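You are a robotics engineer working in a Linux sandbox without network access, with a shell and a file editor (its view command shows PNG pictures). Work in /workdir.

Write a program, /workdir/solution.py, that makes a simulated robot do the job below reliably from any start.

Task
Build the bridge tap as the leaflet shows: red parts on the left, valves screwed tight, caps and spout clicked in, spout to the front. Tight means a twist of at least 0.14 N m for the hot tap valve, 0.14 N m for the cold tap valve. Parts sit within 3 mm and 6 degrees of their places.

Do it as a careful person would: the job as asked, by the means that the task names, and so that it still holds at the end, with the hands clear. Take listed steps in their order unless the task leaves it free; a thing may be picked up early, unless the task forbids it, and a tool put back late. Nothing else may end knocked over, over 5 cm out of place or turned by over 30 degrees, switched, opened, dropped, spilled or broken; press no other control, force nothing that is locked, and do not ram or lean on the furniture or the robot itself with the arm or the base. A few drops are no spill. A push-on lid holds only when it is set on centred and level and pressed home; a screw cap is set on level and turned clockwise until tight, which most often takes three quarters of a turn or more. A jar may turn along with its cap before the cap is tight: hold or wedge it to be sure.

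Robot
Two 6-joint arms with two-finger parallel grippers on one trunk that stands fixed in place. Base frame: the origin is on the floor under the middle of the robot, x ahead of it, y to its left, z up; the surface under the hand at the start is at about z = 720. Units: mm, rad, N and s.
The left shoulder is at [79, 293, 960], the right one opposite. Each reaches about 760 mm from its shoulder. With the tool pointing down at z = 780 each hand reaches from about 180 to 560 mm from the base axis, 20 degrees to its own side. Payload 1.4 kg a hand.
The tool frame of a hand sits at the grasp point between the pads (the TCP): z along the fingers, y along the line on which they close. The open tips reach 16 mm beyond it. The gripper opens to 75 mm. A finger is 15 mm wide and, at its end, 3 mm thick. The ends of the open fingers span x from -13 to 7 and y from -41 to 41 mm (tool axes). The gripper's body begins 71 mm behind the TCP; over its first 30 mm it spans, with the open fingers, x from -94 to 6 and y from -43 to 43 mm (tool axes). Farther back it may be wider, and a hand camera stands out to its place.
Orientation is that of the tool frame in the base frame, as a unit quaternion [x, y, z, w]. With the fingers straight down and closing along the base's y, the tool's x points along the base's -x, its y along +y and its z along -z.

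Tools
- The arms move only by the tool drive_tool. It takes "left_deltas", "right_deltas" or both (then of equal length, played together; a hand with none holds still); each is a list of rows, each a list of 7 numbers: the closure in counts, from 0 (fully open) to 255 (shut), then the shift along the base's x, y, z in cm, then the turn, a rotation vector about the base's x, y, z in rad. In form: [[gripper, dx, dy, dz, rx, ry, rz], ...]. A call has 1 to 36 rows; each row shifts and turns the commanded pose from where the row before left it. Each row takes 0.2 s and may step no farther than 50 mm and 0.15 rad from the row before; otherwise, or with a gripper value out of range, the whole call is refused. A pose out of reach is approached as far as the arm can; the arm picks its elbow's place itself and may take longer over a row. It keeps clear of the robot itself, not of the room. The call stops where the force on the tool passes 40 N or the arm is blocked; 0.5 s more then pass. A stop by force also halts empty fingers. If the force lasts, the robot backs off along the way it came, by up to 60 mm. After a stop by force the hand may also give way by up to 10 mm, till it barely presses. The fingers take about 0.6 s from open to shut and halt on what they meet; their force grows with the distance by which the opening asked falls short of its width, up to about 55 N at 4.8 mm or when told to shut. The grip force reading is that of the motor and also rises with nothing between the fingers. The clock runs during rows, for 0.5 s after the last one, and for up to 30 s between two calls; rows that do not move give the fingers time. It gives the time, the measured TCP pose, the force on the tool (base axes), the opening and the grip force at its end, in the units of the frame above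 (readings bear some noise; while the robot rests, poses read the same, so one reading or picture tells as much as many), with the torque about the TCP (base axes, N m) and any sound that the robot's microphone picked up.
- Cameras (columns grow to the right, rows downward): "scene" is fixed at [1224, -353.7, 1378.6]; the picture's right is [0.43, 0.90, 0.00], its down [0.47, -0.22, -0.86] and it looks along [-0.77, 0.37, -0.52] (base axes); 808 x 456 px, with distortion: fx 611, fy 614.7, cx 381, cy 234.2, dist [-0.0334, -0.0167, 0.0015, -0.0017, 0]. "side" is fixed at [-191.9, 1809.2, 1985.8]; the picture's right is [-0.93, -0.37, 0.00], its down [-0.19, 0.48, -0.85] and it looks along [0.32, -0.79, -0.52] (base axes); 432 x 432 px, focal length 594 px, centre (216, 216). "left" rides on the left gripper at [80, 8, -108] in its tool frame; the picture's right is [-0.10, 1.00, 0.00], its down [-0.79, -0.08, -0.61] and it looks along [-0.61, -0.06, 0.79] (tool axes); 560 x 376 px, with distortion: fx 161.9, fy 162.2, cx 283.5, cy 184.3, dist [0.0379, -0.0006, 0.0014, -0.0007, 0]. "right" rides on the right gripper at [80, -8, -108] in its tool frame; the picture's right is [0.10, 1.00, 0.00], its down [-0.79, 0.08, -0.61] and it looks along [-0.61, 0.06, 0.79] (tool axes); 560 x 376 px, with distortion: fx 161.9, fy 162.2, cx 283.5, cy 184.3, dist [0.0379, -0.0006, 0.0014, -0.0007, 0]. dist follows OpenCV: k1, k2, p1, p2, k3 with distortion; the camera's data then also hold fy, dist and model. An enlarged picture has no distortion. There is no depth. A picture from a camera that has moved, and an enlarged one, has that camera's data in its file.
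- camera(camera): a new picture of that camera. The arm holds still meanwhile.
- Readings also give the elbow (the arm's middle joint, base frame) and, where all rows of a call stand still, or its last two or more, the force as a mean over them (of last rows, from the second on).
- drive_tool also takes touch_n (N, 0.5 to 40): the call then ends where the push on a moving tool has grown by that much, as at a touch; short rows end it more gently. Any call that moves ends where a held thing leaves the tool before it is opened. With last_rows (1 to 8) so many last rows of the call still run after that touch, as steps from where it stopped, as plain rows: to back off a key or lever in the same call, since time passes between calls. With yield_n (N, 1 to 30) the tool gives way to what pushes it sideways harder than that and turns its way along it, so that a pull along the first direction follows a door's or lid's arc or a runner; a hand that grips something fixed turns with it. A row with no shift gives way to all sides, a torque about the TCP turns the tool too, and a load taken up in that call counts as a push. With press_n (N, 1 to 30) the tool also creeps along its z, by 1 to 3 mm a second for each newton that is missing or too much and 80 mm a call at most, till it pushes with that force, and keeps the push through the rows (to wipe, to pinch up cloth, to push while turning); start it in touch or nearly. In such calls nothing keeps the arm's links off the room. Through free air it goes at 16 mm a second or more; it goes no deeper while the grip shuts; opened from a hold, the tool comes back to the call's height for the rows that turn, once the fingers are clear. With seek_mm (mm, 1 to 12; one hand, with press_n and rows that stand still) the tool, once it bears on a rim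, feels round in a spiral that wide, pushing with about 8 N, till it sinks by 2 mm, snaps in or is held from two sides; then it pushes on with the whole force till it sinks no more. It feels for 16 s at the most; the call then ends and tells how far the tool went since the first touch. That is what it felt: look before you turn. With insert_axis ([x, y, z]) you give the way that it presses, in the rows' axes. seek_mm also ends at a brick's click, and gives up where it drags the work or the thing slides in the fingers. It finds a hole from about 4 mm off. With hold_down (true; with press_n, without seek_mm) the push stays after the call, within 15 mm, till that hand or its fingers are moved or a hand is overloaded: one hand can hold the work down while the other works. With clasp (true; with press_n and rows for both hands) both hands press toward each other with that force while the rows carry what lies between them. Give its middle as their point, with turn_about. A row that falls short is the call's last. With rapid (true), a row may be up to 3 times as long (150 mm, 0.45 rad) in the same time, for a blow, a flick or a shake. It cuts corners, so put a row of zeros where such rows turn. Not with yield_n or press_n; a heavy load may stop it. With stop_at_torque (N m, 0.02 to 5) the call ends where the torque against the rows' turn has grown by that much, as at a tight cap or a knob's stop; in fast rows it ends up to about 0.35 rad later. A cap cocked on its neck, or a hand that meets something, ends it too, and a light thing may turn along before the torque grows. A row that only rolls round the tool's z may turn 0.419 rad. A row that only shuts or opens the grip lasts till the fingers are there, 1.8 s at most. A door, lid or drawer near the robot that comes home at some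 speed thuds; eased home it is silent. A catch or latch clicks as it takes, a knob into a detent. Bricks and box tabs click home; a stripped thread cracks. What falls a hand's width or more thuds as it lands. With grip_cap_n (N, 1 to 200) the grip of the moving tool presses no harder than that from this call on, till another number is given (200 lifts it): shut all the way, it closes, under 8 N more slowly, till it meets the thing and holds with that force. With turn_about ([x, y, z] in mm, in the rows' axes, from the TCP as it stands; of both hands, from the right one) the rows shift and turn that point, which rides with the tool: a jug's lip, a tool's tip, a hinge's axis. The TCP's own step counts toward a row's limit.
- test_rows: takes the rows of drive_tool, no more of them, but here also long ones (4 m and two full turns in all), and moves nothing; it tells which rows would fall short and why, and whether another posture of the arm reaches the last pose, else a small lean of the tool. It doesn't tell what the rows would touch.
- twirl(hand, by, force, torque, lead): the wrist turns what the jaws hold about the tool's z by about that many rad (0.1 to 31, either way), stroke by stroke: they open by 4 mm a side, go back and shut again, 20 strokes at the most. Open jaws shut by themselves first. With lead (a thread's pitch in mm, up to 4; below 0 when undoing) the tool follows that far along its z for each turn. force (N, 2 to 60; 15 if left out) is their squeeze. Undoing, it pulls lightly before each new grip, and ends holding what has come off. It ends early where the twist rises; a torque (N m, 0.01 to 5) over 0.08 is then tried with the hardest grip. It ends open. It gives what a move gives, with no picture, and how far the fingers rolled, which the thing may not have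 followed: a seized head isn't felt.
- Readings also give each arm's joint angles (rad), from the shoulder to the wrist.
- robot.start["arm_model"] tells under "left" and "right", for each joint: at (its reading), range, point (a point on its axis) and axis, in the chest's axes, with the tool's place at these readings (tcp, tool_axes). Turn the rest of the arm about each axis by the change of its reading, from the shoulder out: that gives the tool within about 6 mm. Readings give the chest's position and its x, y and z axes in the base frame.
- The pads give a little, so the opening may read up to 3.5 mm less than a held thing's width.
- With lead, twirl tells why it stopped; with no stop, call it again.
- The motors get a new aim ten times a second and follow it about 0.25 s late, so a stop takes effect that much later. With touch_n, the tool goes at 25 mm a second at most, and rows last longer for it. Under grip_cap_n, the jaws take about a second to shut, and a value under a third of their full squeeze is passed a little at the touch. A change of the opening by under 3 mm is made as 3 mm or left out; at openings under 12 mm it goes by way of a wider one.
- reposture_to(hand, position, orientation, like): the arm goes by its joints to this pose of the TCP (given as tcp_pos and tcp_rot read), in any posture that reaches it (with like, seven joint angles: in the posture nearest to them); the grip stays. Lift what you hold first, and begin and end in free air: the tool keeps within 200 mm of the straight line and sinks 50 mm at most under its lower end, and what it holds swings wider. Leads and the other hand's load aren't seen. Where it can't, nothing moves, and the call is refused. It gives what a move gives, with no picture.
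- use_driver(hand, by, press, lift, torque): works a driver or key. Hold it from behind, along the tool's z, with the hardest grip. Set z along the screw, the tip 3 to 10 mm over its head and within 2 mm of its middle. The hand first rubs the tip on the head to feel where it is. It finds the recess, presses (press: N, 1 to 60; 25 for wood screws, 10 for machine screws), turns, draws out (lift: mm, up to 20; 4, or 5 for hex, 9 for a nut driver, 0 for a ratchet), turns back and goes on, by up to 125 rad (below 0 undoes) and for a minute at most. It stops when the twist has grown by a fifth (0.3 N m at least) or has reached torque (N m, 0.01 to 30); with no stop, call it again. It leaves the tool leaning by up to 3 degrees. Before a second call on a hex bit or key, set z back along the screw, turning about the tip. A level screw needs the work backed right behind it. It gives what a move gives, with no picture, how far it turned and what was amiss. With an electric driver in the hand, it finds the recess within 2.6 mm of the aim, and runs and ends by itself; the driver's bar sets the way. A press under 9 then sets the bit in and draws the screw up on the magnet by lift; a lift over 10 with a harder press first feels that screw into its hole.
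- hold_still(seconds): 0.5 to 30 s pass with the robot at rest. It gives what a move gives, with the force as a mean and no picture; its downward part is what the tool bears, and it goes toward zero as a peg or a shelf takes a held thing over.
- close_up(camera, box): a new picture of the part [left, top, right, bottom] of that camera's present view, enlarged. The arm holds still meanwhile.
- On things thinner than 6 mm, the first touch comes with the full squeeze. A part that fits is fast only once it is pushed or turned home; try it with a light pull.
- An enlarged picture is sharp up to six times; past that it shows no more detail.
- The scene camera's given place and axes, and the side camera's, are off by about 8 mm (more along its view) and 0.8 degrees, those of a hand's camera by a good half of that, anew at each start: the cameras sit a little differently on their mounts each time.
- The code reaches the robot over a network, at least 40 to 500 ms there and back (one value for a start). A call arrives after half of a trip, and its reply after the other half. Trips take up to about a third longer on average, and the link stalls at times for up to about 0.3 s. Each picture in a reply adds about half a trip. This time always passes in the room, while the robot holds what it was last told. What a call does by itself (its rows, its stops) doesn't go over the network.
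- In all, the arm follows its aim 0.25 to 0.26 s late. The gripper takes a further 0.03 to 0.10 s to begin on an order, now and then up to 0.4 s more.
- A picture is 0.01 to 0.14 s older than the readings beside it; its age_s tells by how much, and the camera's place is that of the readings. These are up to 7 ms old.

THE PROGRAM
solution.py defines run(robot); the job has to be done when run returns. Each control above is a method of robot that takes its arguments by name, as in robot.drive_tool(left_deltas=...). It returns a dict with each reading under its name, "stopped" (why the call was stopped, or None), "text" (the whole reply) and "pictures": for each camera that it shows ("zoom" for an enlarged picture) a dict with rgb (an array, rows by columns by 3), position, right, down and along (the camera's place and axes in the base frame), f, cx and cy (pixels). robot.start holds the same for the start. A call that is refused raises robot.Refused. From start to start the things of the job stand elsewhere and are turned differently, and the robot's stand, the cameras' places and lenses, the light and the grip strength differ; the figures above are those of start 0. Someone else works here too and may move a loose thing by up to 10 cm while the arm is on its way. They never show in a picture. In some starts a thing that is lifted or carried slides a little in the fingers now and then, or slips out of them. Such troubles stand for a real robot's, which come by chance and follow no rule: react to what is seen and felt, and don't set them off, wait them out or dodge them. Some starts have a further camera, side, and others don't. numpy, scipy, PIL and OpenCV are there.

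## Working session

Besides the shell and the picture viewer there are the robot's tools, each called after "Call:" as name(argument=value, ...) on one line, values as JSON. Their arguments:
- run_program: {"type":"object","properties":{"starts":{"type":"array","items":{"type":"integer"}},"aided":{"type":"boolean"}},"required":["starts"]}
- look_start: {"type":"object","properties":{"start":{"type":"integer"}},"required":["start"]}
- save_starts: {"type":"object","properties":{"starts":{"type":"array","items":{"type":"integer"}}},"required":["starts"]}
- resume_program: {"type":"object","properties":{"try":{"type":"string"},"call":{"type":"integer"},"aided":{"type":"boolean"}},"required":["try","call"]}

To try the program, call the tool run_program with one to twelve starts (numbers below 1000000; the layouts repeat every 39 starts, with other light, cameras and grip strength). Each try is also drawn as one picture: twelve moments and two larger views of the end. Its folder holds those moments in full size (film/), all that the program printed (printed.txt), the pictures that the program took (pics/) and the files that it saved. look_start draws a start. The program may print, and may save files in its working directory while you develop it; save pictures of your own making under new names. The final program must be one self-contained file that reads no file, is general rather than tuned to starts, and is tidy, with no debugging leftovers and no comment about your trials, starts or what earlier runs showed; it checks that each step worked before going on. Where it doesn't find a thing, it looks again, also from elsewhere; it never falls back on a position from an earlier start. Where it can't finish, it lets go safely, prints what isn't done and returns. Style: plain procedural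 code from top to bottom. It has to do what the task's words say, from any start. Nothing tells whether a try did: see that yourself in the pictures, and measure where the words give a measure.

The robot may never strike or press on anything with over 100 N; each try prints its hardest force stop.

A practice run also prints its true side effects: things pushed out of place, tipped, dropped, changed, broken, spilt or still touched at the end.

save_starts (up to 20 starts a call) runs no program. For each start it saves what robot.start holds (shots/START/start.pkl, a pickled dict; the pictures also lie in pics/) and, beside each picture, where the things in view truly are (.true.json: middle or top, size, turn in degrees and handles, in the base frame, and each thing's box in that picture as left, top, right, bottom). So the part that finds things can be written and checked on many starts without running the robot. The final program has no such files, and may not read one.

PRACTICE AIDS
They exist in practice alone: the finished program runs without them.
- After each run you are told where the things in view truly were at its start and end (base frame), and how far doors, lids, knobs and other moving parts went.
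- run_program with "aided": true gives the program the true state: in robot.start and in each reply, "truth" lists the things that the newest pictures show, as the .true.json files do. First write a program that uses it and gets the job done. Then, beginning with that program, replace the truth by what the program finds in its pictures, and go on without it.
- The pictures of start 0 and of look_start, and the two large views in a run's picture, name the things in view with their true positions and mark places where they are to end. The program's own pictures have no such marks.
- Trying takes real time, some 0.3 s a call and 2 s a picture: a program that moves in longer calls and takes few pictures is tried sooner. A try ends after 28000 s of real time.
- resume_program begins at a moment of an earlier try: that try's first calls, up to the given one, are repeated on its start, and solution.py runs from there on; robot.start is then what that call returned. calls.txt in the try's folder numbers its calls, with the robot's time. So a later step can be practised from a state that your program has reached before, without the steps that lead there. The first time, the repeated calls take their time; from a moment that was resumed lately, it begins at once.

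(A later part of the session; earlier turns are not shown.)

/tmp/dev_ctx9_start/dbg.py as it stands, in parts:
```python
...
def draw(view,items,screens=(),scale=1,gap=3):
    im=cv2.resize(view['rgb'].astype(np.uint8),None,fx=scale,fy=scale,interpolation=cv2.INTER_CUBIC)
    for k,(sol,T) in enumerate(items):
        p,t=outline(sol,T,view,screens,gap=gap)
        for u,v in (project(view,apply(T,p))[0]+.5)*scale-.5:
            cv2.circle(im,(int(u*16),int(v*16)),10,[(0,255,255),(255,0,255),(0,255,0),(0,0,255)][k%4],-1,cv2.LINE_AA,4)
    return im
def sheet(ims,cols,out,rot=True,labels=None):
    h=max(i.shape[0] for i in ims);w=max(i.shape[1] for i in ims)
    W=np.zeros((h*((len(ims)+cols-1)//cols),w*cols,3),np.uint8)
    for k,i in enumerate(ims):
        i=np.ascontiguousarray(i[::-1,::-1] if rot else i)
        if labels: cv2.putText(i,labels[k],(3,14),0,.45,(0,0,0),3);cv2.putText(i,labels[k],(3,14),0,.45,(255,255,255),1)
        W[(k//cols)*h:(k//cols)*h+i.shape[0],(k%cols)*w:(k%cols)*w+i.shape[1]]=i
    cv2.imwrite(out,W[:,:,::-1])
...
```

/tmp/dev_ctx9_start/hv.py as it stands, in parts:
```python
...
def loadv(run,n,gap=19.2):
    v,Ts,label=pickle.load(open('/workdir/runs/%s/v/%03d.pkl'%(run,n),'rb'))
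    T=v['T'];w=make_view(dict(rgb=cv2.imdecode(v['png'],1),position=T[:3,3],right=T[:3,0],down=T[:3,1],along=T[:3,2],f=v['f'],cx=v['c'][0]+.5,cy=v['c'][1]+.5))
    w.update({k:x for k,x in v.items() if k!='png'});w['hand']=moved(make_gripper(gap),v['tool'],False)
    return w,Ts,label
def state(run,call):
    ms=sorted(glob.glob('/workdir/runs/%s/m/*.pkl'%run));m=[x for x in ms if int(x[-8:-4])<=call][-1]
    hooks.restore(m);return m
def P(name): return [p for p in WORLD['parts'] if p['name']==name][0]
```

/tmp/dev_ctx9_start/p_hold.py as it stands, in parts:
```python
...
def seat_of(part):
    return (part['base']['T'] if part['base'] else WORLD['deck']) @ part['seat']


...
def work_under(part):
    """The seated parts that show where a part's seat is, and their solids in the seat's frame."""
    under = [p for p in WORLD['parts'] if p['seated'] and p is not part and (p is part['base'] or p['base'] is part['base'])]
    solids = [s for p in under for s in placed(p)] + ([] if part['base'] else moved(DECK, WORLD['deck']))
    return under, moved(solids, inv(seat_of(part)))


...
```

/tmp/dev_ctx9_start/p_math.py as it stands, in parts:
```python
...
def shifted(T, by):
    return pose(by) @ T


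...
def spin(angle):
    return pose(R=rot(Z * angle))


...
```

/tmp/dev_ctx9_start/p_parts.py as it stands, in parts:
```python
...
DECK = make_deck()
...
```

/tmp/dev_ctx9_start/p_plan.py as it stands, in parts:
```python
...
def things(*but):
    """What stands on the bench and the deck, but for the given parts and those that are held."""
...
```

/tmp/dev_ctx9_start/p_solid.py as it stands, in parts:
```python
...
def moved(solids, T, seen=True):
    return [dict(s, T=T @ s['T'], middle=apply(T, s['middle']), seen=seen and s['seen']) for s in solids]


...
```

```bash
cd /workdir/dev; cat p_work.py; cat p_fit.py; cat p_see.py
```

```text
from p_hold import *

# ---------------------------------------------------------------- screwing

STEM, NUT = 33, 12.5  # how high over a valve's seat the pads take its stem, and its nut
TIGHT = .35  # N m


def round_valve(seat, height, azimuth, pitch):
    return tool_pose(seat[:3, 3] + height * Z, azimuth, pitch) @ pose(-PAD)


def plan_strokes(part):
    """The hand and the tool's lean that give the longest stroke round a valve, and the azimuths of its ends."""
    seat, solids, angles = seat_of(part), surroundings(part), np.radians(np.arange(-120, 121, 5))
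    plans = []
    for (hand, arm), pitch in itertools.product(ARMS.items(), np.radians(np.arange(25, 71, 5))):
        good = np.ones(len(angles), bool)
        for height, gap in ((STEM + 6, 26.), (NUT, 42.)):
            poses = np.array([round_valve(seat, height, a, pitch) for a in angles])
            q = joints(arm, poses)
            good &= (comfort(q) > -6) & (q[:, 2] > -.52) & (room(poses, np.full(len(poses), gap), solids)[1] > 2)
        for usable, run in itertools.groupby(range(len(angles)), good.__getitem__):
            run = list(run)
            spare = max(0, len(run) - 27) // 2
            if usable:
                plans.append((min(len(run), 27) + .2 * spare - 6 * pitch, hand, pitch, angles[run[-1] - spare], angles[run[0] + spare]))
    return max(plans)[1:] if plans else None


def swing_round(arm, axis, angle, pace, **options):
    """Takes the tool round the upright axis through a point."""
    T = tool(arm)
    poses = np.array([turned(T, Z * angle * t, axis) for t in eased(int(abs(angle) / pace) + 2)])
    return follow(arm, joints(arm, poses), False, **options)


def azimuth_of(arm):
    return heading(tool(arm)[:3, 1]) - np.pi / 2


def swing_open(arm, seat, height, pitch, start, end):
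    """Takes the open fingers round the valve's stem from one azimuth to another."""
    poses = [round_valve(seat, STEM + height, start + (end - start) * t, pitch) for t in eased(int(abs(end - start) / .12) + 2)]
    follow(arm, joints(arm, np.array(poses)))


def run_down(arm, part, pitch, first, last):
    """Turns the valve in by its stem, stroke by stroke. Tells whether it came down to its seat."""
    heights = []
    while len(heights) < 30:
        height, seat, _ = sight_seated(arm, part)
        height = np.clip(height, 0, THREAD + 2)
        heights.append(height)
        if max(heights[-2:]) < .7 or len(heights) > 4 and heights[-5] - height < .5:
            break
        steer(arm, round_valve(seat, STEM + height, first, pitch), (2.2, 3, .035, .08), tries=4)
        set_gap(arm, 0)
        if arm['gap'] < 3:
            part.update(seated=False, T=None)
            return False
        swing_round(arm, seat[:3, 3], last - first, .085, push=np.r_[-1.5 * Z, 0, 0, 0])
        set_gap(arm, 24)
        swing_open(arm, seat, height, pitch, last, first)
    return heights[-1] < 1.5


def tighten(arm, part, pitch, first, last):
    """Turns the valve by the flats of its nut till the torque stops it and it goes no farther."""
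    flats, middle, stops = np.pi / 6, (first + last) / 2 + .15, 0
    set_gap(arm, 42)
    for attempt in range(10):
        height, seat, _ = sight_seated(arm, part)
        goal = round_valve(seat, NUT + max(height, 0), middle + wrap(heading(part['T'][:3, 0]) + flats - middle, np.pi / 3), pitch)
        if np.linalg.norm((tool(arm) - goal)[:3, 3]) > 6 or abs(azimuth_of(arm) - heading(goal[:3, 2])) > .06:
            glide(arm, shifted(goal, 7 * Z))
            steer(arm, shifted(goal, 7 * Z), (2, 3, .03, .05), tries=3)
            glide(arm, goal, 4, learn=False)
        steer(arm, goal, (1.6, 1.6, .03, .04), tries=5)
        set_gap(arm, 0)
        gap, before, stopped = arm['gap'], azimuth_of(arm), False
        if gap > 24.6:
            flats += np.pi / 6
        elif gap > 20:
            swing_round(arm, seat[:3, 3], -.5, .016, stop_at_torque=TIGHT)
            stopped = 'torque' in str(WORLD['stopped'])
        gone = before - azimuth_of(arm)
        log('tighten gap', gap, 'stopped', stopped, 'gone', np.degrees(gone))  # dev
        set_gap(arm, 42)
        stops += stopped
        if stopped and stops > 1 and gone < .06:
            return sight_seated(arm, part)[0] < 1.2
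    return False


def screw(part):
    """Screws a valve that rests on its thread down and tight. Tells whether it is."""
    mark('screw ' + part['name'])  # dev
    strokes = plan_strokes(part)
    if strokes is None:
        return False
    hand, pitch, first, last = strokes
    log('strokes', hand, np.degrees([pitch, first, last]))  # dev
    arm, middle = take_turn(hand), (first + last) / 2
    arm['grip'] = counts(24)
    if not travel(arm, round_valve(seat_of(part), STEM + 50, middle, pitch)):
        return False
    height, seat, _ = sight_seated(arm, part)
    height = np.clip(height, 0, THREAD + 2)
    glide(arm, round_valve(seat, STEM + height, middle, pitch), 6)
    swing_open(arm, seat, height, pitch, middle, first)
    done = run_down(arm, part, pitch, first, last) and tighten(arm, part, pitch, first, last)
    set_gap(arm, 42)
    glide(arm, shifted(tool(arm), 65 * Z), 8, learn=False)
    return done
from p_solid import *

# ---------------------------------------------------------------- fitting outlines to pictures

def make_view(picture):
    """A picture without distortion, with its camera pose and its maps of colour edges."""
    axes = np.array([picture['right'], picture['down'], picture['along']], float).T
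    u, _, v = np.linalg.svd(axes)
    rgb = np.asarray(picture['rgb'], np.float32)
    tone = np.sqrt(cv2.GaussianBlur(rgb, (0, 0), .9) + 8) * 16
    r, g, b = cv2.split(tone)
    layers = cv2.merge([(r + g + b) * .25, (r + g) * .6 - b * 1.2, (r - g) * 1.1])
    dx, dy = cv2.Sobel(layers, -1, 1, 0, scale=.125), cv2.Sobel(layers, -1, 0, 1, scale=.125)
    xx, yy, xy = (dx * dx).sum(2), (dy * dy).sum(2), (dx * dy).sum(2)
    faint = max(1.0, 5 * float(np.percentile(xx + yy, 30)))
    return dict(T=pose(picture['position'], u @ v), f=float(picture['f']), rgb=rgb,
                c=np.array([picture['cx'], picture['cy']], float) - .5,
                edges=cv2.merge([xx - yy, 2 * xy, xx + yy]) / faint)


def sample(image, uv):
    flat = np.ascontiguousarray(uv.reshape(len(uv), -1, 2), np.float32)
    return cv2.remap(image, flat, None, cv2.INTER_LINEAR).reshape(uv.shape[:-1] + image.shape[2:])


def across(view, T, points, tangents):
    """Pixels of outline points, and the picture's directions across the outline there."""
    uv = project(view, apply(T, points))[0]
    d = project(view, apply(T, points + .1 * tangents))[0] - uv
    d /= np.linalg.norm(d, axis=1)[:, None] + 1e-9
    return uv, np.c_[-d[:, 1], d[:, 0]]


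def edges_near(view, uv, normal, reach):
    """Offsets and weights of the like-directed edges on a short line across each outline point."""
    steps = np.arange(-reach - 1, reach + 2)
    e = sample(view['edges'], uv[:, None] + normal[:, None] * steps[:, None])
    aligned = e[..., 0] * (normal[:, :1] ** 2 - normal[:, 1:] ** 2) + e[..., 1] * 2 * normal[:, :1] * normal[:, 1:]
    size = np.sqrt(np.maximum(aligned + e[..., 2], 0) / 2)
    a, b, c = size[:, :-2], size[:, 1:-1], size[:, 2:]
    peak = (b >= a) & (b > c)
    weight = np.clip(aligned / (e[..., 2] + 2), 0, 1)[:, 1:-1] ** 3 * peak
    return steps[1:-1] + .5 * (a - c) / np.where(peak, a - 2 * b + c, -1) * peak, weight


def pixel_rates(view, T, points, normal, pivot):
    """How fast outline points cross the picture as the thing shifts, and turns about the pivot."""
    world = apply(T, points)
    c = apply(inv(view['T']), world)
    g = np.c_[normal, -(normal * c[:, :2]).sum(1) / c[:, 2]] * (view['f'] / c[:, 2:]) @ view['T'][:3, :3].T
    return np.c_[g, np.cross(world - pivot, g)]


def fit(solids, T, views, doubt, pivot=None, screens=(), reach=8, prior=None):
    """Moves a thing from pose T till its outline lies on the edges of the views. doubt is the spread of the prior
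    pose (three shifts, three turns about the pivot). Gives the pose, the share of outline found and the spread left."""
    prior = T if prior is None else prior
    local = np.zeros(3) if pivot is None else pivot
    stiffness = np.diag(1 / np.square(doubt))
    share, info = 0.0, stiffness
    for width in [w for w in (reach, reach / 2) if w > 3] + [3, 2]:
        pivot, rates, offsets, weights = apply(T, local), [], [], []
        for view in views:
            points, tangents = outline(solids, T, view, screens)
            if len(points) > 8:
                uv, normal = across(view, T, points, tangents)
                offset, weight = edges_near(view, uv, normal, int(1.5 * width) + 1)
                rates.append(pixel_rates(view, T, points, normal, pivot))
                offsets.append(offset)
                weights.append(weight)
        if not rates:
            return T, 0.0, np.array(doubt, float)
        rates, offsets, weights = map(np.concatenate, (rates, offsets, weights))
        off = np.r_[pivot - apply(prior, local), rotvec(T[:3, :3] @ prior[:3, :3].T)]
        step = np.zeros(6)
        for sigma in width * np.array([.6, .5, .42, .36, .3, .3]):
            miss = offsets - (rates @ step)[:, None]
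            belief = weights * np.exp(-.5 * (miss / sigma) ** 2)
            total = belief.sum(1)
            trust = total / (total + .15) / (3 * sigma ** 2)
            info = rates.T @ (rates * trust[:, None]) + stiffness
            pull = rates.T @ (trust * (belief * miss).sum(1) / (total + 1e-9)) - stiffness @ (off + step)
            step += np.linalg.solve(info, pull)
        share = float((weights * np.exp(-.5 * (offsets - (rates @ step)[:, None]) ** 2)).max(1).mean())
        T = shifted(turned(T, step[3:], pivot), step[:3])
    return T, share, np.sqrt(np.diag(np.linalg.inv(info)))


def coarse_map(view, blur):
    if ('coarse', blur) not in view:
        e = view['edges']
        soft = e[..., :2] / (e[..., 2:] + 6 + cv2.GaussianBlur(e[..., 2], (0, 0), 2.5)[..., None])
        view['coarse', blur] = cv2.GaussianBlur(soft, (0, 0), blur * .7)
    return view['coarse', blur]


def slide(solids, T, view, radius, pivot, screens=(), blur=2, keep=1):
    """The best places for a thing when it is slid across the view by up to radius (mm): (score, pose) each."""
    points, tangents = outline(solids, T, view, screens)
    if len(points) < 12:
        return []
    some = np.linspace(0, len(points) - 1, min(len(points), 220)).astype(int)
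    uv, n = across(view, T, points[some], tangents[some])
    scale = view['f'] / project(view, apply(T, pivot))[1]
    half = int(radius * scale / blur) + 1
    edge = half * blur
    field = coarse_map(view, blur)
    padded = cv2.copyMakeBorder(field, edge, edge + 1, edge, edge + 1, cv2.BORDER_CONSTANT)
    score = np.zeros((2 * half + 1, 2 * half + 1, 2), np.float32)
    wanted = np.c_[n[:, 0] ** 2 - n[:, 1] ** 2, 2 * n[:, 0] * n[:, 1]].astype(np.float32)
    for (u, v), w in zip(np.round(uv).astype(int), wanted):
        score += padded[v:v + 2 * edge + 1:blur, u:u + 2 * edge + 1:blur] * w
    score = score.sum(2) / len(uv)
    v, u = np.nonzero(score >= cv2.dilate(score, np.ones((5, 5), np.uint8)))
    best = np.argsort(-score[v, u])[:keep]
    return [(float(score[v[k], u[k]]), shifted(T, view['T'][:3, :2] @ [u[k] - half, v[k] - half] * blur / scale))
            for k in best]
from p_arm import *
from p_parts import *

# ---------------------------------------------------------------- where the hands truly are

POSTURE = np.array([0, .3, 0, -1, 0, 0])
ARM_DOUBT = np.r_[np.full(6, .03), np.full(6, .006), 6, 6, 6, .012, .012, .012, 2, 2, 2]


def set_up_cameras(robot):
    for hand, arm in ARMS.items():
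        picture = robot.start['pictures'][hand]
        arm['optics'] = {key: picture[key] for key in ('f', 'fy', 'cx', 'cy', 'dist')}
        arm['size'] = np.array(picture['rgb'].shape[1::-1], float)
        arm['mount'] = inv(forward(arm, arm['q'])[0]) @ make_view(picture)['T']
        arm.update(lens=arm['mount'], errors=np.zeros(21), sightings={}, part=None)


def lens_on_wrist(arm, errors):
    return arm['mount'] @ pose(errors[12:15], rot(errors[15:18]))


def camera_pose(arm, q, errors):
    """errors: the joints' offsets and scales, the camera's shift and turn on its mount, the shift of the arm's foot."""
    T = forward(arm, q + errors[:6] + errors[6:12] * (q - POSTURE))[0]
    return shifted(T, errors[18:]) @ lens_on_wrist(arm, errors)


def tool(arm, q=None):
    return camera_pose(arm, arm['q'] if q is None else q, arm['errors']) @ inv(arm['lens'])


def joints(arm, T):
    """The joint readings at which the tool truly has the pose (or poses) T."""
    e = arm['errors']
    q = inverse(arm, pose(-e[18:]) @ T @ (arm['lens'] @ inv(lens_on_wrist(arm, e))))
    return (q - e[:6] + e[6:12] * POSTURE) / (1 + e[6:12])


def calibrate():
    """Finds the errors of both arms, and the level deck's place, that best explain all sightings of the deck."""
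    def deck(x):
        return pose(x[42:45], rot(Z * x[45]))

    def misses(x):
        found = []
        for arm, errors in zip(ARMS.values(), x[:42].reshape(2, 21)):
            found.append(errors / ARM_DOUBT)
            for q, seen in arm['sightings'].items():
                D = inv(deck(x)) @ camera_pose(arm, np.array(q), errors) @ seen
                found.append(np.r_[D[:3, 3] / .7, rotvec(D[:3, :3]) / .003])
        return np.concatenate(found)

    x = np.r_[ARMS['left']['errors'], ARMS['right']['errors'], WORLD['deck'][:3, 3], heading(WORLD['deck'][:3, 0])]
    scale = np.r_[ARM_DOUBT, ARM_DOUBT, 5, 5, 5, .01]
    for loss in ('linear', 'cauchy'):
        x = least_squares(misses, x, x_scale=scale, loss=loss, f_scale=2.5, max_nfev=6).x
    ARMS['left']['errors'], ARMS['right']['errors'], WORLD['deck'] = x[:21], x[21:42], deck(x)
    log('calibrated', [len(a['sightings']) for a in ARMS.values()], 'rms', np.sqrt(np.mean(misses(x) ** 2)), 'deck', x[42:])  # dev


# ---------------------------------------------------------------- pictures

def pixels(arm, camera, points):
    c = apply(inv(camera), points)
    o = arm['optics']
    x = c[..., :2] / np.maximum(c[..., 2:], 20)
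    r2 = np.minimum((x * x).sum(-1, keepdims=True), 6)
    return x * (1 + o['dist'][0] * r2 + o['dist'][1] * r2 * r2) * [o['f'], o['fy']] + [o['cx'], o['cy']]


def look(arm, points, margin=8):
    """An enlarged picture from the hand's camera that takes in these points, and margin (mm) round them."""
    camera = camera_pose(arm, arm['q'], arm['errors'])
    uv = np.clip(pixels(arm, camera, points), 0, arm['size'])
    extra = margin * arm['optics']['f'] / np.linalg.norm(np.mean(points, 0) - camera[:3, 3])
    size = arm['size'] * np.clip(((np.ptp(uv, axis=0) + 2 * extra) / arm['size']).max(), .17, 1)
    corner = np.clip((uv.min(0) + uv.max(0) - size) / 2, 0, arm['size'] - size)
    reply = WORLD['robot'].close_up(camera=arm['hand'], box=[int(v) for v in np.r_[corner, corner + size]])
    view = make_view(listen(reply)['pictures']['zoom'])
    view.update(T=camera, q=arm['q'], tool=tool(arm), hand=moved(make_gripper(arm['gap']), tool(arm), False))
    return view


def seek(solids, T, views, doubt, pivot, screens=(), radius=8, twists=()):
    """Fits a thing that is near pose T, also from other places across the first view and under the given twists."""
    starts = [T]
    for twist in [np.zeros(3), *twists]:
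        found = slide(solids, turned(T, twist, apply(T, pivot)), views[0], radius, pivot, screens, 3, 1 if len(twists) else 2)
        starts += [S for _, S in found]
    fits = [fit(solids, S, views, doubt, pivot, screens, 10) for S in starts]
    best = max(range(len(fits)), key=lambda k: fits[k][1] + .02 * (k == 0))
    return fits[best][:2]


def sight_fingers(arm):
    """Finds how the camera truly sits behind the open fingers."""
    fingers = make_fingers(arm['gap'])
    view = look(arm, apply(tool(arm), [(6, -46, 16), (6, 46, 16), (-15, -46, -15), (-15, 46, -15)]), 6)
    view['T'] = arm['mount']
    nearer = [shifted(np.eye(4), arm['mount'][:3, 2] * d) for d in (-8, 0, 8)]
    T, share = max((seek(fingers, S, [view], [8, 8, 8, .006, .002, .006], PAD, radius=18) for S in nearer), key=lambda f: f[1])
    show(view, [(fingers, T)], 'fingers %.2f %s' % (share, T[:3, 3].round(1)))  # dev
    if share > arm.get('lens_share', .4):
        arm['lens'], arm['lens_share'] = inv(T) @ arm['mount'], share
    return share > .62


def fit_deck(view, starts, radius):
    """The deck's best pose in a picture, sought round each of the starts, and how well it fits there (0 to 1)."""
    found = [(score, S) for T in starts for score, S in slide(DECK, T, view, radius, np.zeros(3), view['hand'], 3)
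             if len(outline(DECK, S, view, view['hand'])[0]) > 100]
    fits = [(starts[0], 0)]
    for _, T in sorted(found, key=lambda f: -f[0])[:14]:
        for reach in (14, 8):
            T, share, _ = fit(DECK, T, [view], [30, 30, 30, .06, .06, .06], None, view['hand'], reach)
        details = fit(DECK[1:], T, [view], [.01] * 3 + [1e-5] * 3, None, view['hand'] + moved(DECK[:1], T), 2)[1]
        fits.append((T, (share + details) / 2))
    return max(fits, key=lambda f: f[1])


def sight_deck(arm, view, radius):
    """Enters a picture of the bare deck as a sighting for the calibration, or betters it if it is one already.
    radius: how far (mm) the deck may be from where it is thought to be."""
    D = view['T'] @ inv(camera_pose(arm, view['q'], arm['errors'])) @ WORLD['deck']
    starts = [shifted(turned(D, turn * radius / 900, D[:3, 3]), view['T'][:3, 2] * farther * radius / 3)
              for turn in np.array(list(itertools.product((0, -1, 1), repeat=3))) for farther in (0, -1, 1)]
    T, share = fit_deck(view, starts, radius)
    show(view, [(DECK, T)], 'deck %.2f %s' % (share, (T - D)[:3, 3].round(1)))  # dev
    if share > view.get('share', .42):
        view['share'] = share
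        arm['sightings'][tuple(view['q'])] = inv(view['T']) @ T
```

```bash
cd /workdir; grep -n "MARK" runs/041_start23/log.txt | head -40; grep -n "#16[0-9] \|#17[0-9] " runs/041_start23/log.txt | cut -c1-170
```

```text
85:[35 111] MARK calibrated cpu 47
136:[72 181] MARK hot flange cpu 69
153:[90 218] MARK lined hot flange cpu 71
160:[101 234] MARK cold flange cpu 71
177:[114 267] MARK lined cold flange cpu 72
182:[123 278] MARK body cpu 73
197:[137 316] MARK lined body cpu 74
198:[137 316] MARK body cpu 74
222:[156 350] MARK lined body cpu 76
229:[167 361] MARK hot valve cpu 76
246:[183 389] MARK lined hot valve cpu 77
253:[193 403] MARK screw hot valve cpu 78
298:[264 588] MARK cold valve cpu 81
319:[287 629] MARK lined cold valve cpu 83
325:[296 640] MARK screw cold valve cpu 83
365:[373 832] MARK hot shroud cpu 87
385:[395 872] MARK lined hot shroud cpu 88
390:[403 880] MARK cold shroud cpu 89
410:[418 907] MARK lined cold shroud cpu 90
416:[426 916] MARK hot handle cpu 91
421:[428 922] MARK hot handle cpu 91
453:[458 970] MARK lined hot handle cpu 96
461:[468 985] MARK hot handle cpu 97
481:[486 1009] MARK lined hot handle cpu 99
487:[496 1024] MARK hot handle cpu 100
500:[509 1050] MARK hot handle cpu 100
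436:[438 938] #160 hot handle 0.52 [-0.44  0.26 -0.18]
441:[444 952] #161 seat 0.53 [ 3.5 -1.2  1. ] held 0.47 [10.8  0.  21.2] at [-6.4  3.  40.8]
445:[451 962] #162 seat 0.55 [-1.6  0.7  0.6] held 0.48 [10.8  0.  21.3] at [ 2.7  0.4 30.7]
448:[455 967] #163 seat 0.57 [ 0.1 -0.3 -0.1] held 0.46 [10.7  0.  21.3] at [ 0.7  1.6 29.9]
451:[458 970] #164 seat 0.57 [-0.4  0.5 -0.1] held 0.47 [11. -0. 21.] at [ 0.6 -0.3 29.4]
454:[460 972] #165 seat 0.57 [-0.6 -0.4 -1.1] held 0.47 [10.9 -0.  21. ] at [ 1.   0.5 21.3]
457:[462 978] #166 seat 0.41 [-1.4 -0.1  1.4] held 0.40 [10.9 -0.  21. ] at [0.8 1.2 2.2]
458:[464 980] #167 seat 0.41 [-0.1 -0.9 -1.6] held 0.45 [11.  -0.1 20.9] at [ 1.4  2.1 -1.2]
460:[468 985] #168 seated 0.36 0.11 off [ 0.3  0.2 -2.2] h 0.7 yaw 84.2
464:[470 987] #169 hot handle 0.51 [ 0.86 -0.21  0.09]
467:[473 991] #170 hot handle 0.45 [-1.42 -0.2   0.14]
472:[478 1000] #171 seat 0.54 [0.  0.4 1.3] held 0.49 [11.1 -0.  24.3] at [ 1.2  1.4 37.9]
476:[482 1005] #172 seat 0.57 [ 0.6 -0.7  0.5] held 0.47 [11.  -0.1 24.5] at [-0.2  1.4 28.2]
479:[486 1009] #173 seat 0.57 [-0.2 -0.1 -0.1] held 0.48 [10.9 -0.1 24.5] at [ 0.8  0.9 31.5]
482:[488 1012] #174 seat 0.60 [-1.  -0.3 -1.5] held 0.48 [10.9 -0.  24.5] at [ 0.4  0.8 21.2]
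484:[490 1017] #175 seat 0.50 [-0.2  0.7  1.3] held 0.44 [11.2 -0.2 24.2] at [0.7 0.6 6.2]
485:[492 1019] #176 seat 0.41 [-0.2 -0.  -1.7] held 0.47 [11.2 -0.1 24.1] at [ 1.1  0.9 -1. ]
486:[496 1024] #177 seated 0.40 0.42 off [ 0.4  0.1 -2.3] h 3.4 yaw 89.2
491:[499 1035] #178 hot handle 0.53 [-1.17 -0.15 -3.23]
494:[503 1040] #179 hot handle 0.45 [-0.52  0.32 -0.02]
```

```bash
cd /workdir; python3 mont.py /tmp/m.png 2 runs/041_start23/v/167.jpg runs/041_start23/v/168.jpg runs/041_start23/v/176.jpg runs/041_start23/v/177.jpg; cat dev/hv.py; cat dev/dbg.py
```

```text
import sys;sys.path.insert(0,'/workdir/dev')
import hooks,pickle,glob,dbg
from p_main import *
def loadv(run,n,gap=19.2):
    v,Ts,label=pickle.load(open('/workdir/runs/%s/v/%03d.pkl'%(run,n),'rb'))
    T=v['T'];w=make_view(dict(rgb=cv2.imdecode(v['png'],1),position=T[:3,3],right=T[:3,0],down=T[:3,1],along=T[:3,2],f=v['f'],cx=v['c'][0]+.5,cy=v['c'][1]+.5))
    w.update({k:x for k,x in v.items() if k!='png'});w['hand']=moved(make_gripper(gap),v['tool'],False)
    return w,Ts,label
def state(run,call):
    ms=sorted(glob.glob('/workdir/runs/%s/m/*.pkl'%run));m=[x for x in ms if int(x[-8:-4])<=call][-1]
    hooks.restore(m);return m
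def P(name): return [p for p in WORLD['parts'] if p['name']==name][0]
from p_fit import *
import pickle,glob
def draw(view,items,screens=(),scale=1,gap=3):
    im=cv2.resize(view['rgb'].astype(np.uint8),None,fx=scale,fy=scale,interpolation=cv2.INTER_CUBIC)
    for k,(sol,T) in enumerate(items):
        p,t=outline(sol,T,view,screens,gap=gap)
        for u,v in (project(view,apply(T,p))[0]+.5)*scale-.5:
            cv2.circle(im,(int(u*16),int(v*16)),10,[(0,255,255),(255,0,255),(0,255,0),(0,0,255)][k%4],-1,cv2.LINE_AA,4)
    return im
def sheet(ims,cols,out,rot=True,labels=None):
    h=max(i.shape[0] for i in ims);w=max(i.shape[1] for i in ims)
    W=np.zeros((h*((len(ims)+cols-1)//cols),w*cols,3),np.uint8)
    for k,i in enumerate(ims):
        i=np.ascontiguousarray(i[::-1,::-1] if rot else i)
        if labels: cv2.putText(i,labels[k],(3,14),0,.45,(0,0,0),3);cv2.putText(i,labels[k],(3,14),0,.45,(255,255,255),1)
        W[(k//cols)*h:(k//cols)*h+i.shape[0],(k%cols)*w:(k%cols)*w+i.shape[1]]=i
    cv2.imwrite(out,W[:,:,::-1])
def crop(im,uv,size):
    x,y=int(uv[0]-size/2),int(uv[1]-size/2)
    return cv2.warpAffine(im,np.float32([[1,0,-x],[0,1,-y]]),(size,size))
```

View /tmp/m.png

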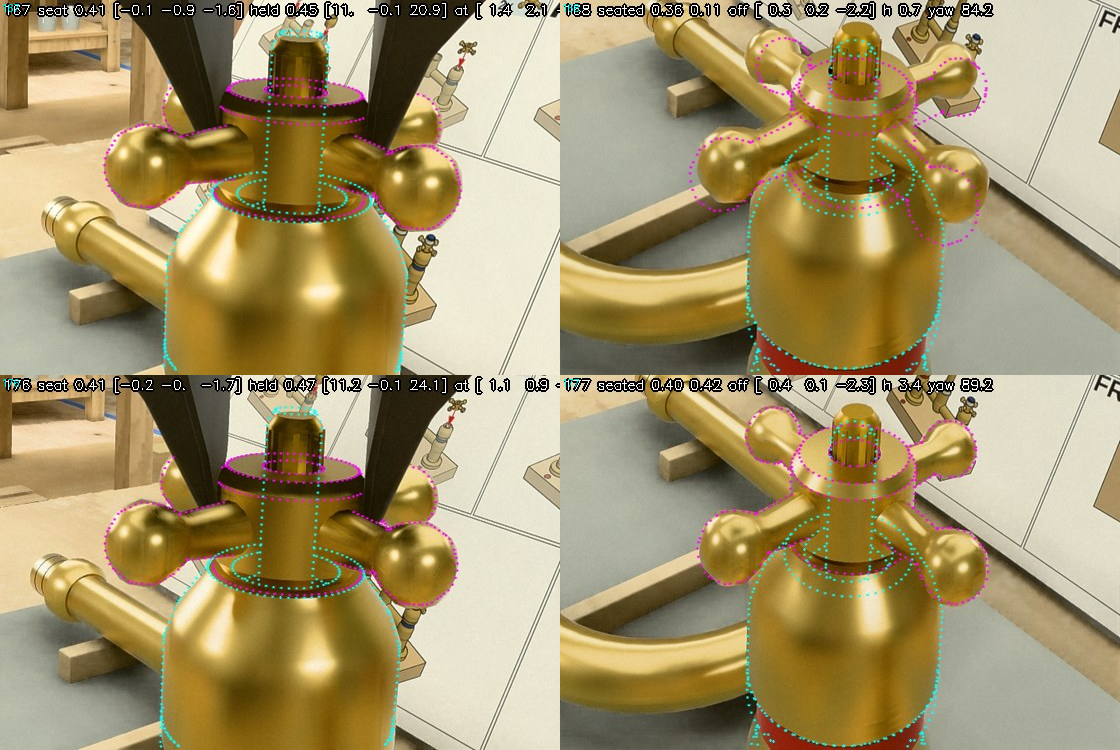

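```bash
cd /workdir; cat > /tmp/a1.py <<'E'
from hv import *
run='041_start23'
print(state(run,458))
part=P('hot handle')
ims=[]
for n in (168,177):
    v,Ts,label=loadv(run,n,30)
    seat=seat_of(part)
    under,work=work_under(part)
    print(n,label,[p['name'] for p in under])
    scr=v['hand']+moved(part['kind']['solids'],seat@spin(np.pi/2))+things(part,*under)[len(DECK)-1:]
    for dz in np.arange(-4,4.1,1):
        T,share,_=fit(work,shifted(seat,dz*Z),[v],[3]*3+[.004]*3,np.zeros(3),scr,10)
        T2,share2,_=fit(work,shifted(seat,dz*Z),[v],[3]*3+[.004]*3,np.zeros(3),scr,3)
        print(dz,(T-seat)[:3,3].round(1),round(share,3),(T2-seat)[:3,3].round(1),round(share2,3))
    ims.append(dbg.draw(v,[(work,seat)],scr,1.5))
    ims.append(dbg.draw(v,[(work,Ts[0])],scr,1.5))
dbg.sheet(ims,2,'/tmp/m.png')
E
./py /tmp/a1.py; cat dev/p_parts.py
```

```text
/workdir/runs/041_start23/m/0458.pkl
168 seated 0.36 0.11 off [ 0.3  0.2 -2.2] h 0.7 yaw 84.2 ['body', 'hot valve', 'cold valve', 'hot shroud', 'cold shroud']
-4.0 [ 0.4  0.2 -2.3] 0.364 [ 0.5  0.4 -2.5] 0.336
-3.0 [ 0.4  0.2 -2.3] 0.363 [ 0.4  0.3 -2.4] 0.362
-2.0 [ 0.3  0.2 -2.3] 0.364 [ 0.4  0.2 -2.3] 0.361
-1.0 [ 0.3  0.2 -2.2] 0.361 [ 0.2  0.1 -2.1] 0.358
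0.0 [ 0.3  0.2 -2.2] 0.362 [-0.1 -0.3 -1.3] 0.256
1.0 [ 0.2 -0.1  2.3] 0.387 [0.3 0.  2. ] 0.38
2.0 [ 0.1 -0.2  2.3] 0.384 [ 0.1 -0.2  2.3] 0.39
3.0 [ 0.1 -0.2  2.3] 0.382 [ 0.1 -0.2  2.3] 0.388
4.0 [ 0.1 -0.2  2.3] 0.385 [-0.2 -0.5  3.2] 0.349
177 seated 0.40 0.42 off [ 0.4  0.1 -2.3] h 3.4 yaw 89.2 ['body', 'hot valve', 'cold valve', 'hot shroud', 'cold shroud']
-4.0 [ 0.4  0.2 -2.4] 0.393 [ 0.3  0.1 -2.2] 0.394
-3.0 [ 0.4  0.2 -2.4] 0.395 [ 0.3  0.2 -2.3] 0.383
-2.0 [ 0.4  0.2 -2.4] 0.394 [ 0.3  0.1 -2.2] 0.389
-1.0 [ 0.4  0.1 -2.3] 0.397 [ 0.5  0.2 -2.5] 0.392
0.0 [ 0.4  0.1 -2.3] 0.395 [ 0.2  0.  -2. ] 0.361
1.0 [0.6 0.3 1.5] 0.364 [0.3 0.  2. ] 0.403
2.0 [0.6 0.2 1.7] 0.367 [0.4 0.  1.9] 0.397
3.0 [0.8 0.5 1.3] 0.367 [0.4 0.  1.9] 0.392
4.0 [0.7 0.4 1.4] 0.367 [-0.4 -0.3  3.3] 0.306
from p_solid import *

# ---------------------------------------------------------------- the kit, each part upright on its own origin

TABLE, BOARD = -48, -30  # heights under the deck's top
BOARD_MIDDLE, BOARD_HALF = np.array([-20, 0]), np.array([165, 400])
PAD = np.array([0, 0, 9.])  # the point between the finger pads that grips


def make_deck():
    solids = [box(-54.3, 54.3, -139.3, 139.3, -29.3, -.4)]
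    for y in (-90, 90):
        solids.append(lathe([(9.9, 0, 1), (9.9, 30.5, 0), (7, 34, 1), (5.4, 34, 1), (5.4, 10, 0), (0, 10, 0)], (0, y, 0)))
        solids.append(lathe([(6.4, -1, 0), (6.4, .1, 1), (0, .1, 0)], (-42, y, 0)))
    return solids


def make_body():
    pillar = [(10.9, 20, 0), (10.9, 0, 1), (16.7, 0, 1), (16.7, 4, 1), (15, 7.3, 0), (15, 25.4, 0), (17.5, 32, 0),
              (17.5, 48.4, 0), (16, 55, 0), (16, 56, 1), (16, 63, 1), (18, 65.7, 1), (18, 70, 1), (10.2, 70, 1),
              (10.2, 50, 0), (0, 50, 0)]
    boss = [(0, 26, 0), (12.5, 26, 0), (15.75, 32.2, 0), (15.75, 73.7, 0), (17.4, 75, 1), (17.4, 78, 1), (12.6, 78, 1),
            (12.6, 50, 0), (0, 50, 0)]
    return [lathe([(9.65, -75, 0), (9.65, 75, 0)], (0, 0, 40.2), Y), lathe(boss), lathe(pillar, 90 * Y), lathe(pillar, -90 * Y)]


def make_valve():
    nut = [(13.34 * np.cos(a), 13.34 * np.sin(a), z) for a in np.arange(6) * np.pi / 3 for z in (0, 12)]
    return [hull(nut), lathe([(0, -20, 0), (8.5, -20, 1), (9.7, -18.5, 0), (9.7, 0, 0)]),
            lathe([(10.4, 12, 0), (10.4, 12.5, 1), (7.7, 12.5, 1), (7.7, 19.9, 1), (4.1, 19.9, 1), (4.1, 46.1, 0),
                   (3, 48, 1), (0, 48, 0)])]


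def make_handle():
    spoke = [(3.9, 11.35, 0), (3.2, 20, 0)] + [(5.53 * np.cos(a), 25.63 + 5.53 * np.sin(a), 0) for a in (-.5, 0, .5, 1, 1.57)]
    hub = lathe([(4.6, 0, 1), (11.35, 0, 1), (11.35, 13.8, 1), (10.05, 16.1, 1), (4.6, 16.1, 1), (4.6, 0, 1)])
    return [hub] + [lathe(spoke, 8.2 * Z, way) for way in (X, Y, -X, -Y)]


def make_spout():
    seals = [(9.8, z, 1) for z in (6.45, 7.2, 13.45, 14.2)]
    stem = [(0, 0, 0), (9.3, 0, 1), (9.8, 2.9, 0), *seals, (9.8, 23.5, 1), (14, 23.5, 1), (14, 29.7, 0), (11, 37.7, 1),
            (9.7, 37.7, 1), (9.7, 143.5, 0)]
    outlet = [(0, 110.9, 0), (11.25, 110.9, 1), (11.25, 126.1, 1), (9.7, 128.4, 0), (9.7, 143.5, 0)]
    bend = [np.array([60 * np.cos(a) - 60, 0, 143.5 + 60 * np.sin(a)]) for a in np.linspace(0, np.pi, 13)]
    return [lathe(stem), lathe(outlet, -120 * X)] + [lathe([(9.7, 0, 0), (9.7, np.linalg.norm(b - a), 0)], a, b - a)
                                                     for a, b in zip(bend, bend[1:])]


def make_kind(solids, weight, order, entry, clear, catch, grips):
    """weight: in N. order: into how many like positions the part turns (0: round). entry, clear: at what height over
    its seat it first bears, and is free to move aside. catch: how far off it still enters. grips: the width, the
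    pads' height (or the frame of what they take), the range of the tool's lean in degrees and, if only some will do,
    the sides from which it may come."""
    count = order if order in (1, 4) else 24
    turns = [spin(a) for a in np.arange(count) * 2 * np.pi / count]
    sides = np.arange(24) * np.pi / 12 if order == 1 else [np.pi / 4]
    holds = [((at if np.ndim(at) else pose(at * Z)) @ tool_pose(0 * Z, side, np.radians(degrees)) @ pose(-PAD), width)
             for width, at, first, last, *only in grips for degrees in np.arange(first, last + 1, 7.5)
             for side in only or sides]
    points = skin(solids, 9)
    return dict(solids=solids, weight=weight, order=order, entry=entry, clear=clear, catch=catch, skin=points,
                paint=skin(solids, 4), tip=points[:, 2].min() * Z, middle=(points.min(0) + points.max(0)) / 2,
                centre=points.mean(0), turns=np.array(turns), holds=np.array([h[0] for h in holds]),
                widths=np.array([h[1] for h in holds]))


FLANGE = [(10.8, 0, 1), (26.7, 0, 1), (26.7, 7.75, 1), (21.7, 10, 0), (15.8, 11.9, 0), (10.8, 11.9, 1), (10.8, 0, 1)]
SHROUD = [(13.9, 0, 1), (18.1, 0, 1), (18.1, 12.2, 0), (16.6, 16.6, 0), (11.9, 23.6, 1), (8.2, 23.6, 1), (8.2, 14, 1),
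          (13.9, 14, 1), (13.9, 0, 1)]
CAP = [(0, 0, 0), (10.3, 0, 1), (11, .85, 1), (11, 9.75, 1), (9.3, 10.95, 0), (8.85, 10.96, 1), (5.5, 12.4, 0), (0, 13.15, 0)]
BUSH = [(10.2, 0, 1), (11, 0, 1), (12.6, 1.5, 0), (12.6, 26, 1), (16, 26, 1), (16, 35, 1), (10.2, 35, 1), (10.2, 0, 1)]
NECK = pose([-60, 0, 203.5], rot(Y * np.pi / 2))
BOSS_ENDS = [(56.5, pose([-4 * way, 0, 51], rot(Y * way * np.pi / 2)), -37.5, 37.5, np.pi / 2, -np.pi / 2) for way in (1, -1)]

KINDS = dict(
    flange=make_kind([lathe(FLANGE)], .5, 0, 34, 34, 3.5, [(54, 11.3, -45, 67.5), (54, 1, 112.5, 225)]),
    body=make_kind(make_body(), 5.7, 1, 22, 22, 3, [(35, 63, -112.5, 112.5)] + BOSS_ENDS),
    valve=make_kind(make_valve(), .7, 6, 20, 20, 1.7, [(8.2, 33, -120, 120), (19.4, -10, 75, 285)]),
    shroud=make_kind([lathe(SHROUD)], .3, 0, 12, 48, 1.4,
                     [(37, 11.8, -45, 67.5), (37, 6, 75, 105), (37, 3, 112.5, 225), (37, 6, 232.5, 307.5)]),
    handle=make_kind(make_handle(), .4, 4, 24, 24, 1.6, [(22.6, 16, -45, 67.5)]),
    cap=make_kind([lathe(CAP)], .1, 0, 6.2, 8, 1.4,
                  [(22, 12, -45, 67.5), (22, 5.5, 75, 105), (22, 1.5, 112.5, 225), (22, 5.5, 232.5, 307.5)]),
    bush=make_kind([lathe(BUSH)], .3, 0, 26, 26, 1.6, [(32, 37, -45, 67.5), (25.2, 10, 75, 307.5)]),
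    spout=make_kind(make_spout(), 2.5, 1, 23.5, 23.5, 1.3,
                    [(19.4, 76, 52.5, 112.5), (19.4, 92, 45, 75), (19.4, 120, 52.5, 127.5), (19.4, NECK, 30, 150),
                     (19.4, NECK, 210, 330)]))
DECK = make_deck()


def make_fingers(gap):
    solids = []
    for side in (1, -1):
        tip = [(6.1, 0, 16), (6.1, 2.8, 16), (6.5, 0, 15.6), (6.5, 2.8, 15.6), (-5.7, 0, 16), (-5.7, 2.8, 16)]
        knee = [(6.5, .7, -11.1), (6.5, 7.6, -11.1), (-29, .7, -11.1), (-29, 4.6, -11.1)]
        root = [(6.5, 2.3, -40), (6.5, 19.7, -40), (-53.7, 2.8, -40), (-53.7, 13.7, -40)]
        for corners in (tip + knee, knee + root):
            s = hull((np.array(corners) + Y * gap / 2) * [1, side, 1], lined=False)
            outer = (s['start'][:, 2] != s['end'][:, 2]) | (s['start'][:, 2] > 10)
            solids.append(dict(s, start=s['start'][outer], end=s['end'][outer], faces=s['faces'][outer]))
    return solids


def make_gripper(gap):
    solids = make_fingers(gap) + [box(-94, 6, -43, 43, -90, -71, False),
                                  lathe([(0, -195, 0), (30, -195, 0), (30, -90, 0), (0, -90, 0)], -44 * X, seen=False)]
    for side in (1, -1):
        corners = [(x, side * (gap / 2 + y), z) for y in (2, 25) for x, z in ((6.5, -40), (-54, -40), (6.5, -71), (-94, -71))]
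        solids.append(hull(corners, False))
    return solids


def make_feelers():
    """Points over the hand: place in the tool's frame, share of the opening that shifts it, room that it needs."""
    rows = []
    for side in (1, -1):
        for z, thick, room in ((15.6, 2.8, 1), (8, 4.2, 1.5), (0, 5.6, 2.5), (-11, 7.6, 3), (-25, 13.5, 4), (-40, 20, 5),
                               (-55, 25, 6), (-71, 25, 6)):
            far = -5.7 - .857 * (16 - z) if z > -50 else -94 + 1.2 * (z + 71)
            for x in np.linspace(6.2, far, 2 + int((6 - far) / 30)):
                rows += [(x, side * y, z, side / 2, room) for y in (0, thick)]
    rows += [(x, y, z, 0, 6) for x in (6, -44, -94) for y in (-43, -14, 14, 43) for z in (-71, -90)]
    rows += [(-44, 0, z, 0, 38) for z in (-120, -160, -195)] + [(x, 0, -120, 0, 12) for x in (5, 30, 55)]
    rows += [(88 - .61 * a + .79 * b, y, -118 + .79 * a + .61 * b, 0, 4)
             for a in (-12, 12) for b in (-12, 12) for y in (-20, -7, 7, 20)]
    return np.array(rows, float)


FEELERS = make_feelers()
```

View /tmp/m.png

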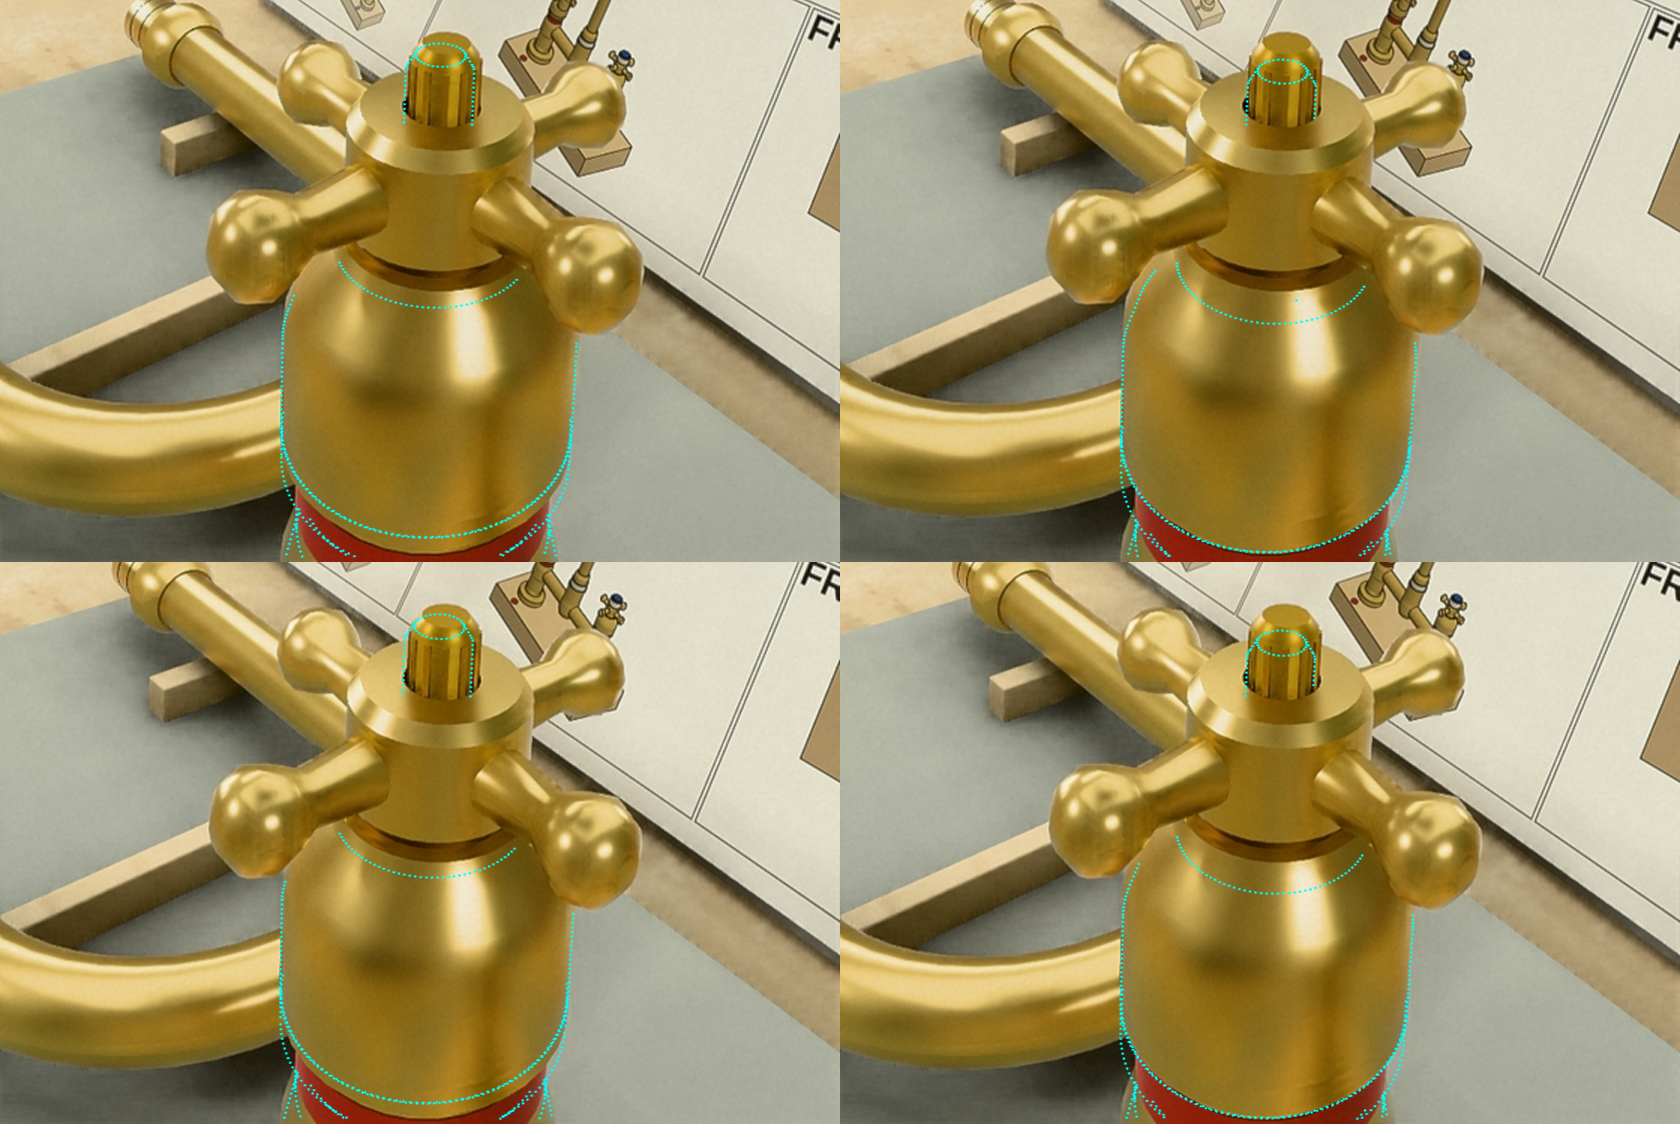

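```bash
cd /workdir; python3 - <<'E'
import glob,re,collections
rows=collections.defaultdict(list)
for f in sorted(glob.glob('runs/0[34][0-9]_start*/log.txt')):
    r=f.split('/')[1]
    if int(r[:3])<36: continue
    cur=None
    for l in open(f):
        m=re.search(r'MARK (.*) cpu',l)
        if m: cur=m.group(1)
        m=re.search(r'#(\d+) seated (\S+) (\S+) off \[(.*)\] h (\S+) yaw (\S+)',l)
        if m and cur.startswith('lined'):
            rows[cur.split()[-1]].append((r,int(m.group(1)),float(m.group(2)),float(m.group(3)),[float(x) for x in m.group(4).split()],float(m.group(5))))
import numpy as np
for k,v in rows.items():
    h=np.array([x[5] for x in v]);print(k,len(v),'h',np.percentile(h,[0,5,25,50,75,95,100]).round(1),'share',np.percentile([x[3] for x in v],[0,5,25,50]).round(2),'work',np.percentile([x[2] for x in v],[0,5,25,50]).round(2))
for k in ('handle','shroud','cap','flange','body'):
    for x in rows[k]:
        if abs(x[5])>1.5 or x[3]<.3: print(k,x)
E
```

```text
flange 72 h [-2.4 -2.2 -0.1  0.1  0.3  0.7  1.1] share [0.55 0.62 0.71 0.76] work [0.36 0.42 0.46 0.51]
body 36 h [-1.5 -1.  -0.6 -0.4  0.   0.7  1. ] share [0.52 0.54 0.59 0.61] work [0.59 0.61 0.69 0.71]
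valve 71 h [4.9 5.2 5.6 5.7 5.9 6.  6.3] share [0.33 0.39 0.48 0.54] work [0.51 0.54 0.56 0.6 ]
shroud 66 h [-1.8 -0.8 -0.5 -0.4 -0.1  0.2  2. ] share [0.37 0.46 0.56 0.6 ] work [0.39 0.52 0.57 0.6 ]
handle 67 h [-0.8 -0.6 -0.4 -0.3 -0.1  0.2  3.4] share [0.11 0.37 0.45 0.49] work [0.08 0.34 0.45 0.48]
cap 64 h [-0.4 -0.2  0.3  0.9  1.1  1.3  1.5] share [0.35 0.4  0.65 0.72] work [0.29 0.38 0.43 0.45]
bush 36 h [-0.9 -0.4  0.   0.2  0.6  3.4 12.9] share [0.21 0.64 0.74 0.8 ] work [0.46 0.51 0.56 0.59]
spout 30 h [-2.5 -0.3 -0.1  0.   0.2  0.3  1.2] share [0.37 0.39 0.49 0.53] work [0.28 0.29 0.34 0.37]
handle ('036_start18', 253, 0.08, 0.12, [6.3, -0.9, 3.6], 0.5)
handle ('041_start23', 168, 0.36, 0.11, [0.3, 0.2, -2.2], 0.7)
handle ('041_start23', 177, 0.4, 0.42, [0.4, 0.1, -2.3], 3.4)
shroud ('037_start37', 160, 0.39, 0.74, [4.9, 0.4, 2.0], -1.8)
shroud ('041_start37', 195, 0.4, 0.68, [2.8, 1.8, -1.8], 2.0)
flange ('036_start25', 70, 0.41, 0.87, [-1.2, -0.8, 3.0], -2.4)
flange ('037_start0', 74, 0.42, 0.75, [-0.6, 0.3, 2.6], -2.3)
flange ('037_start5', 68, 0.44, 0.79, [0.5, -0.7, 0.6], -2.2)
flange ('037_start7', 84, 0.42, 0.81, [-0.4, -0.1, 3.5], -2.4)
flange ('041_start50', 72, 0.43, 0.78, [-1.5, 0.3, 2.6], -2.2)
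```

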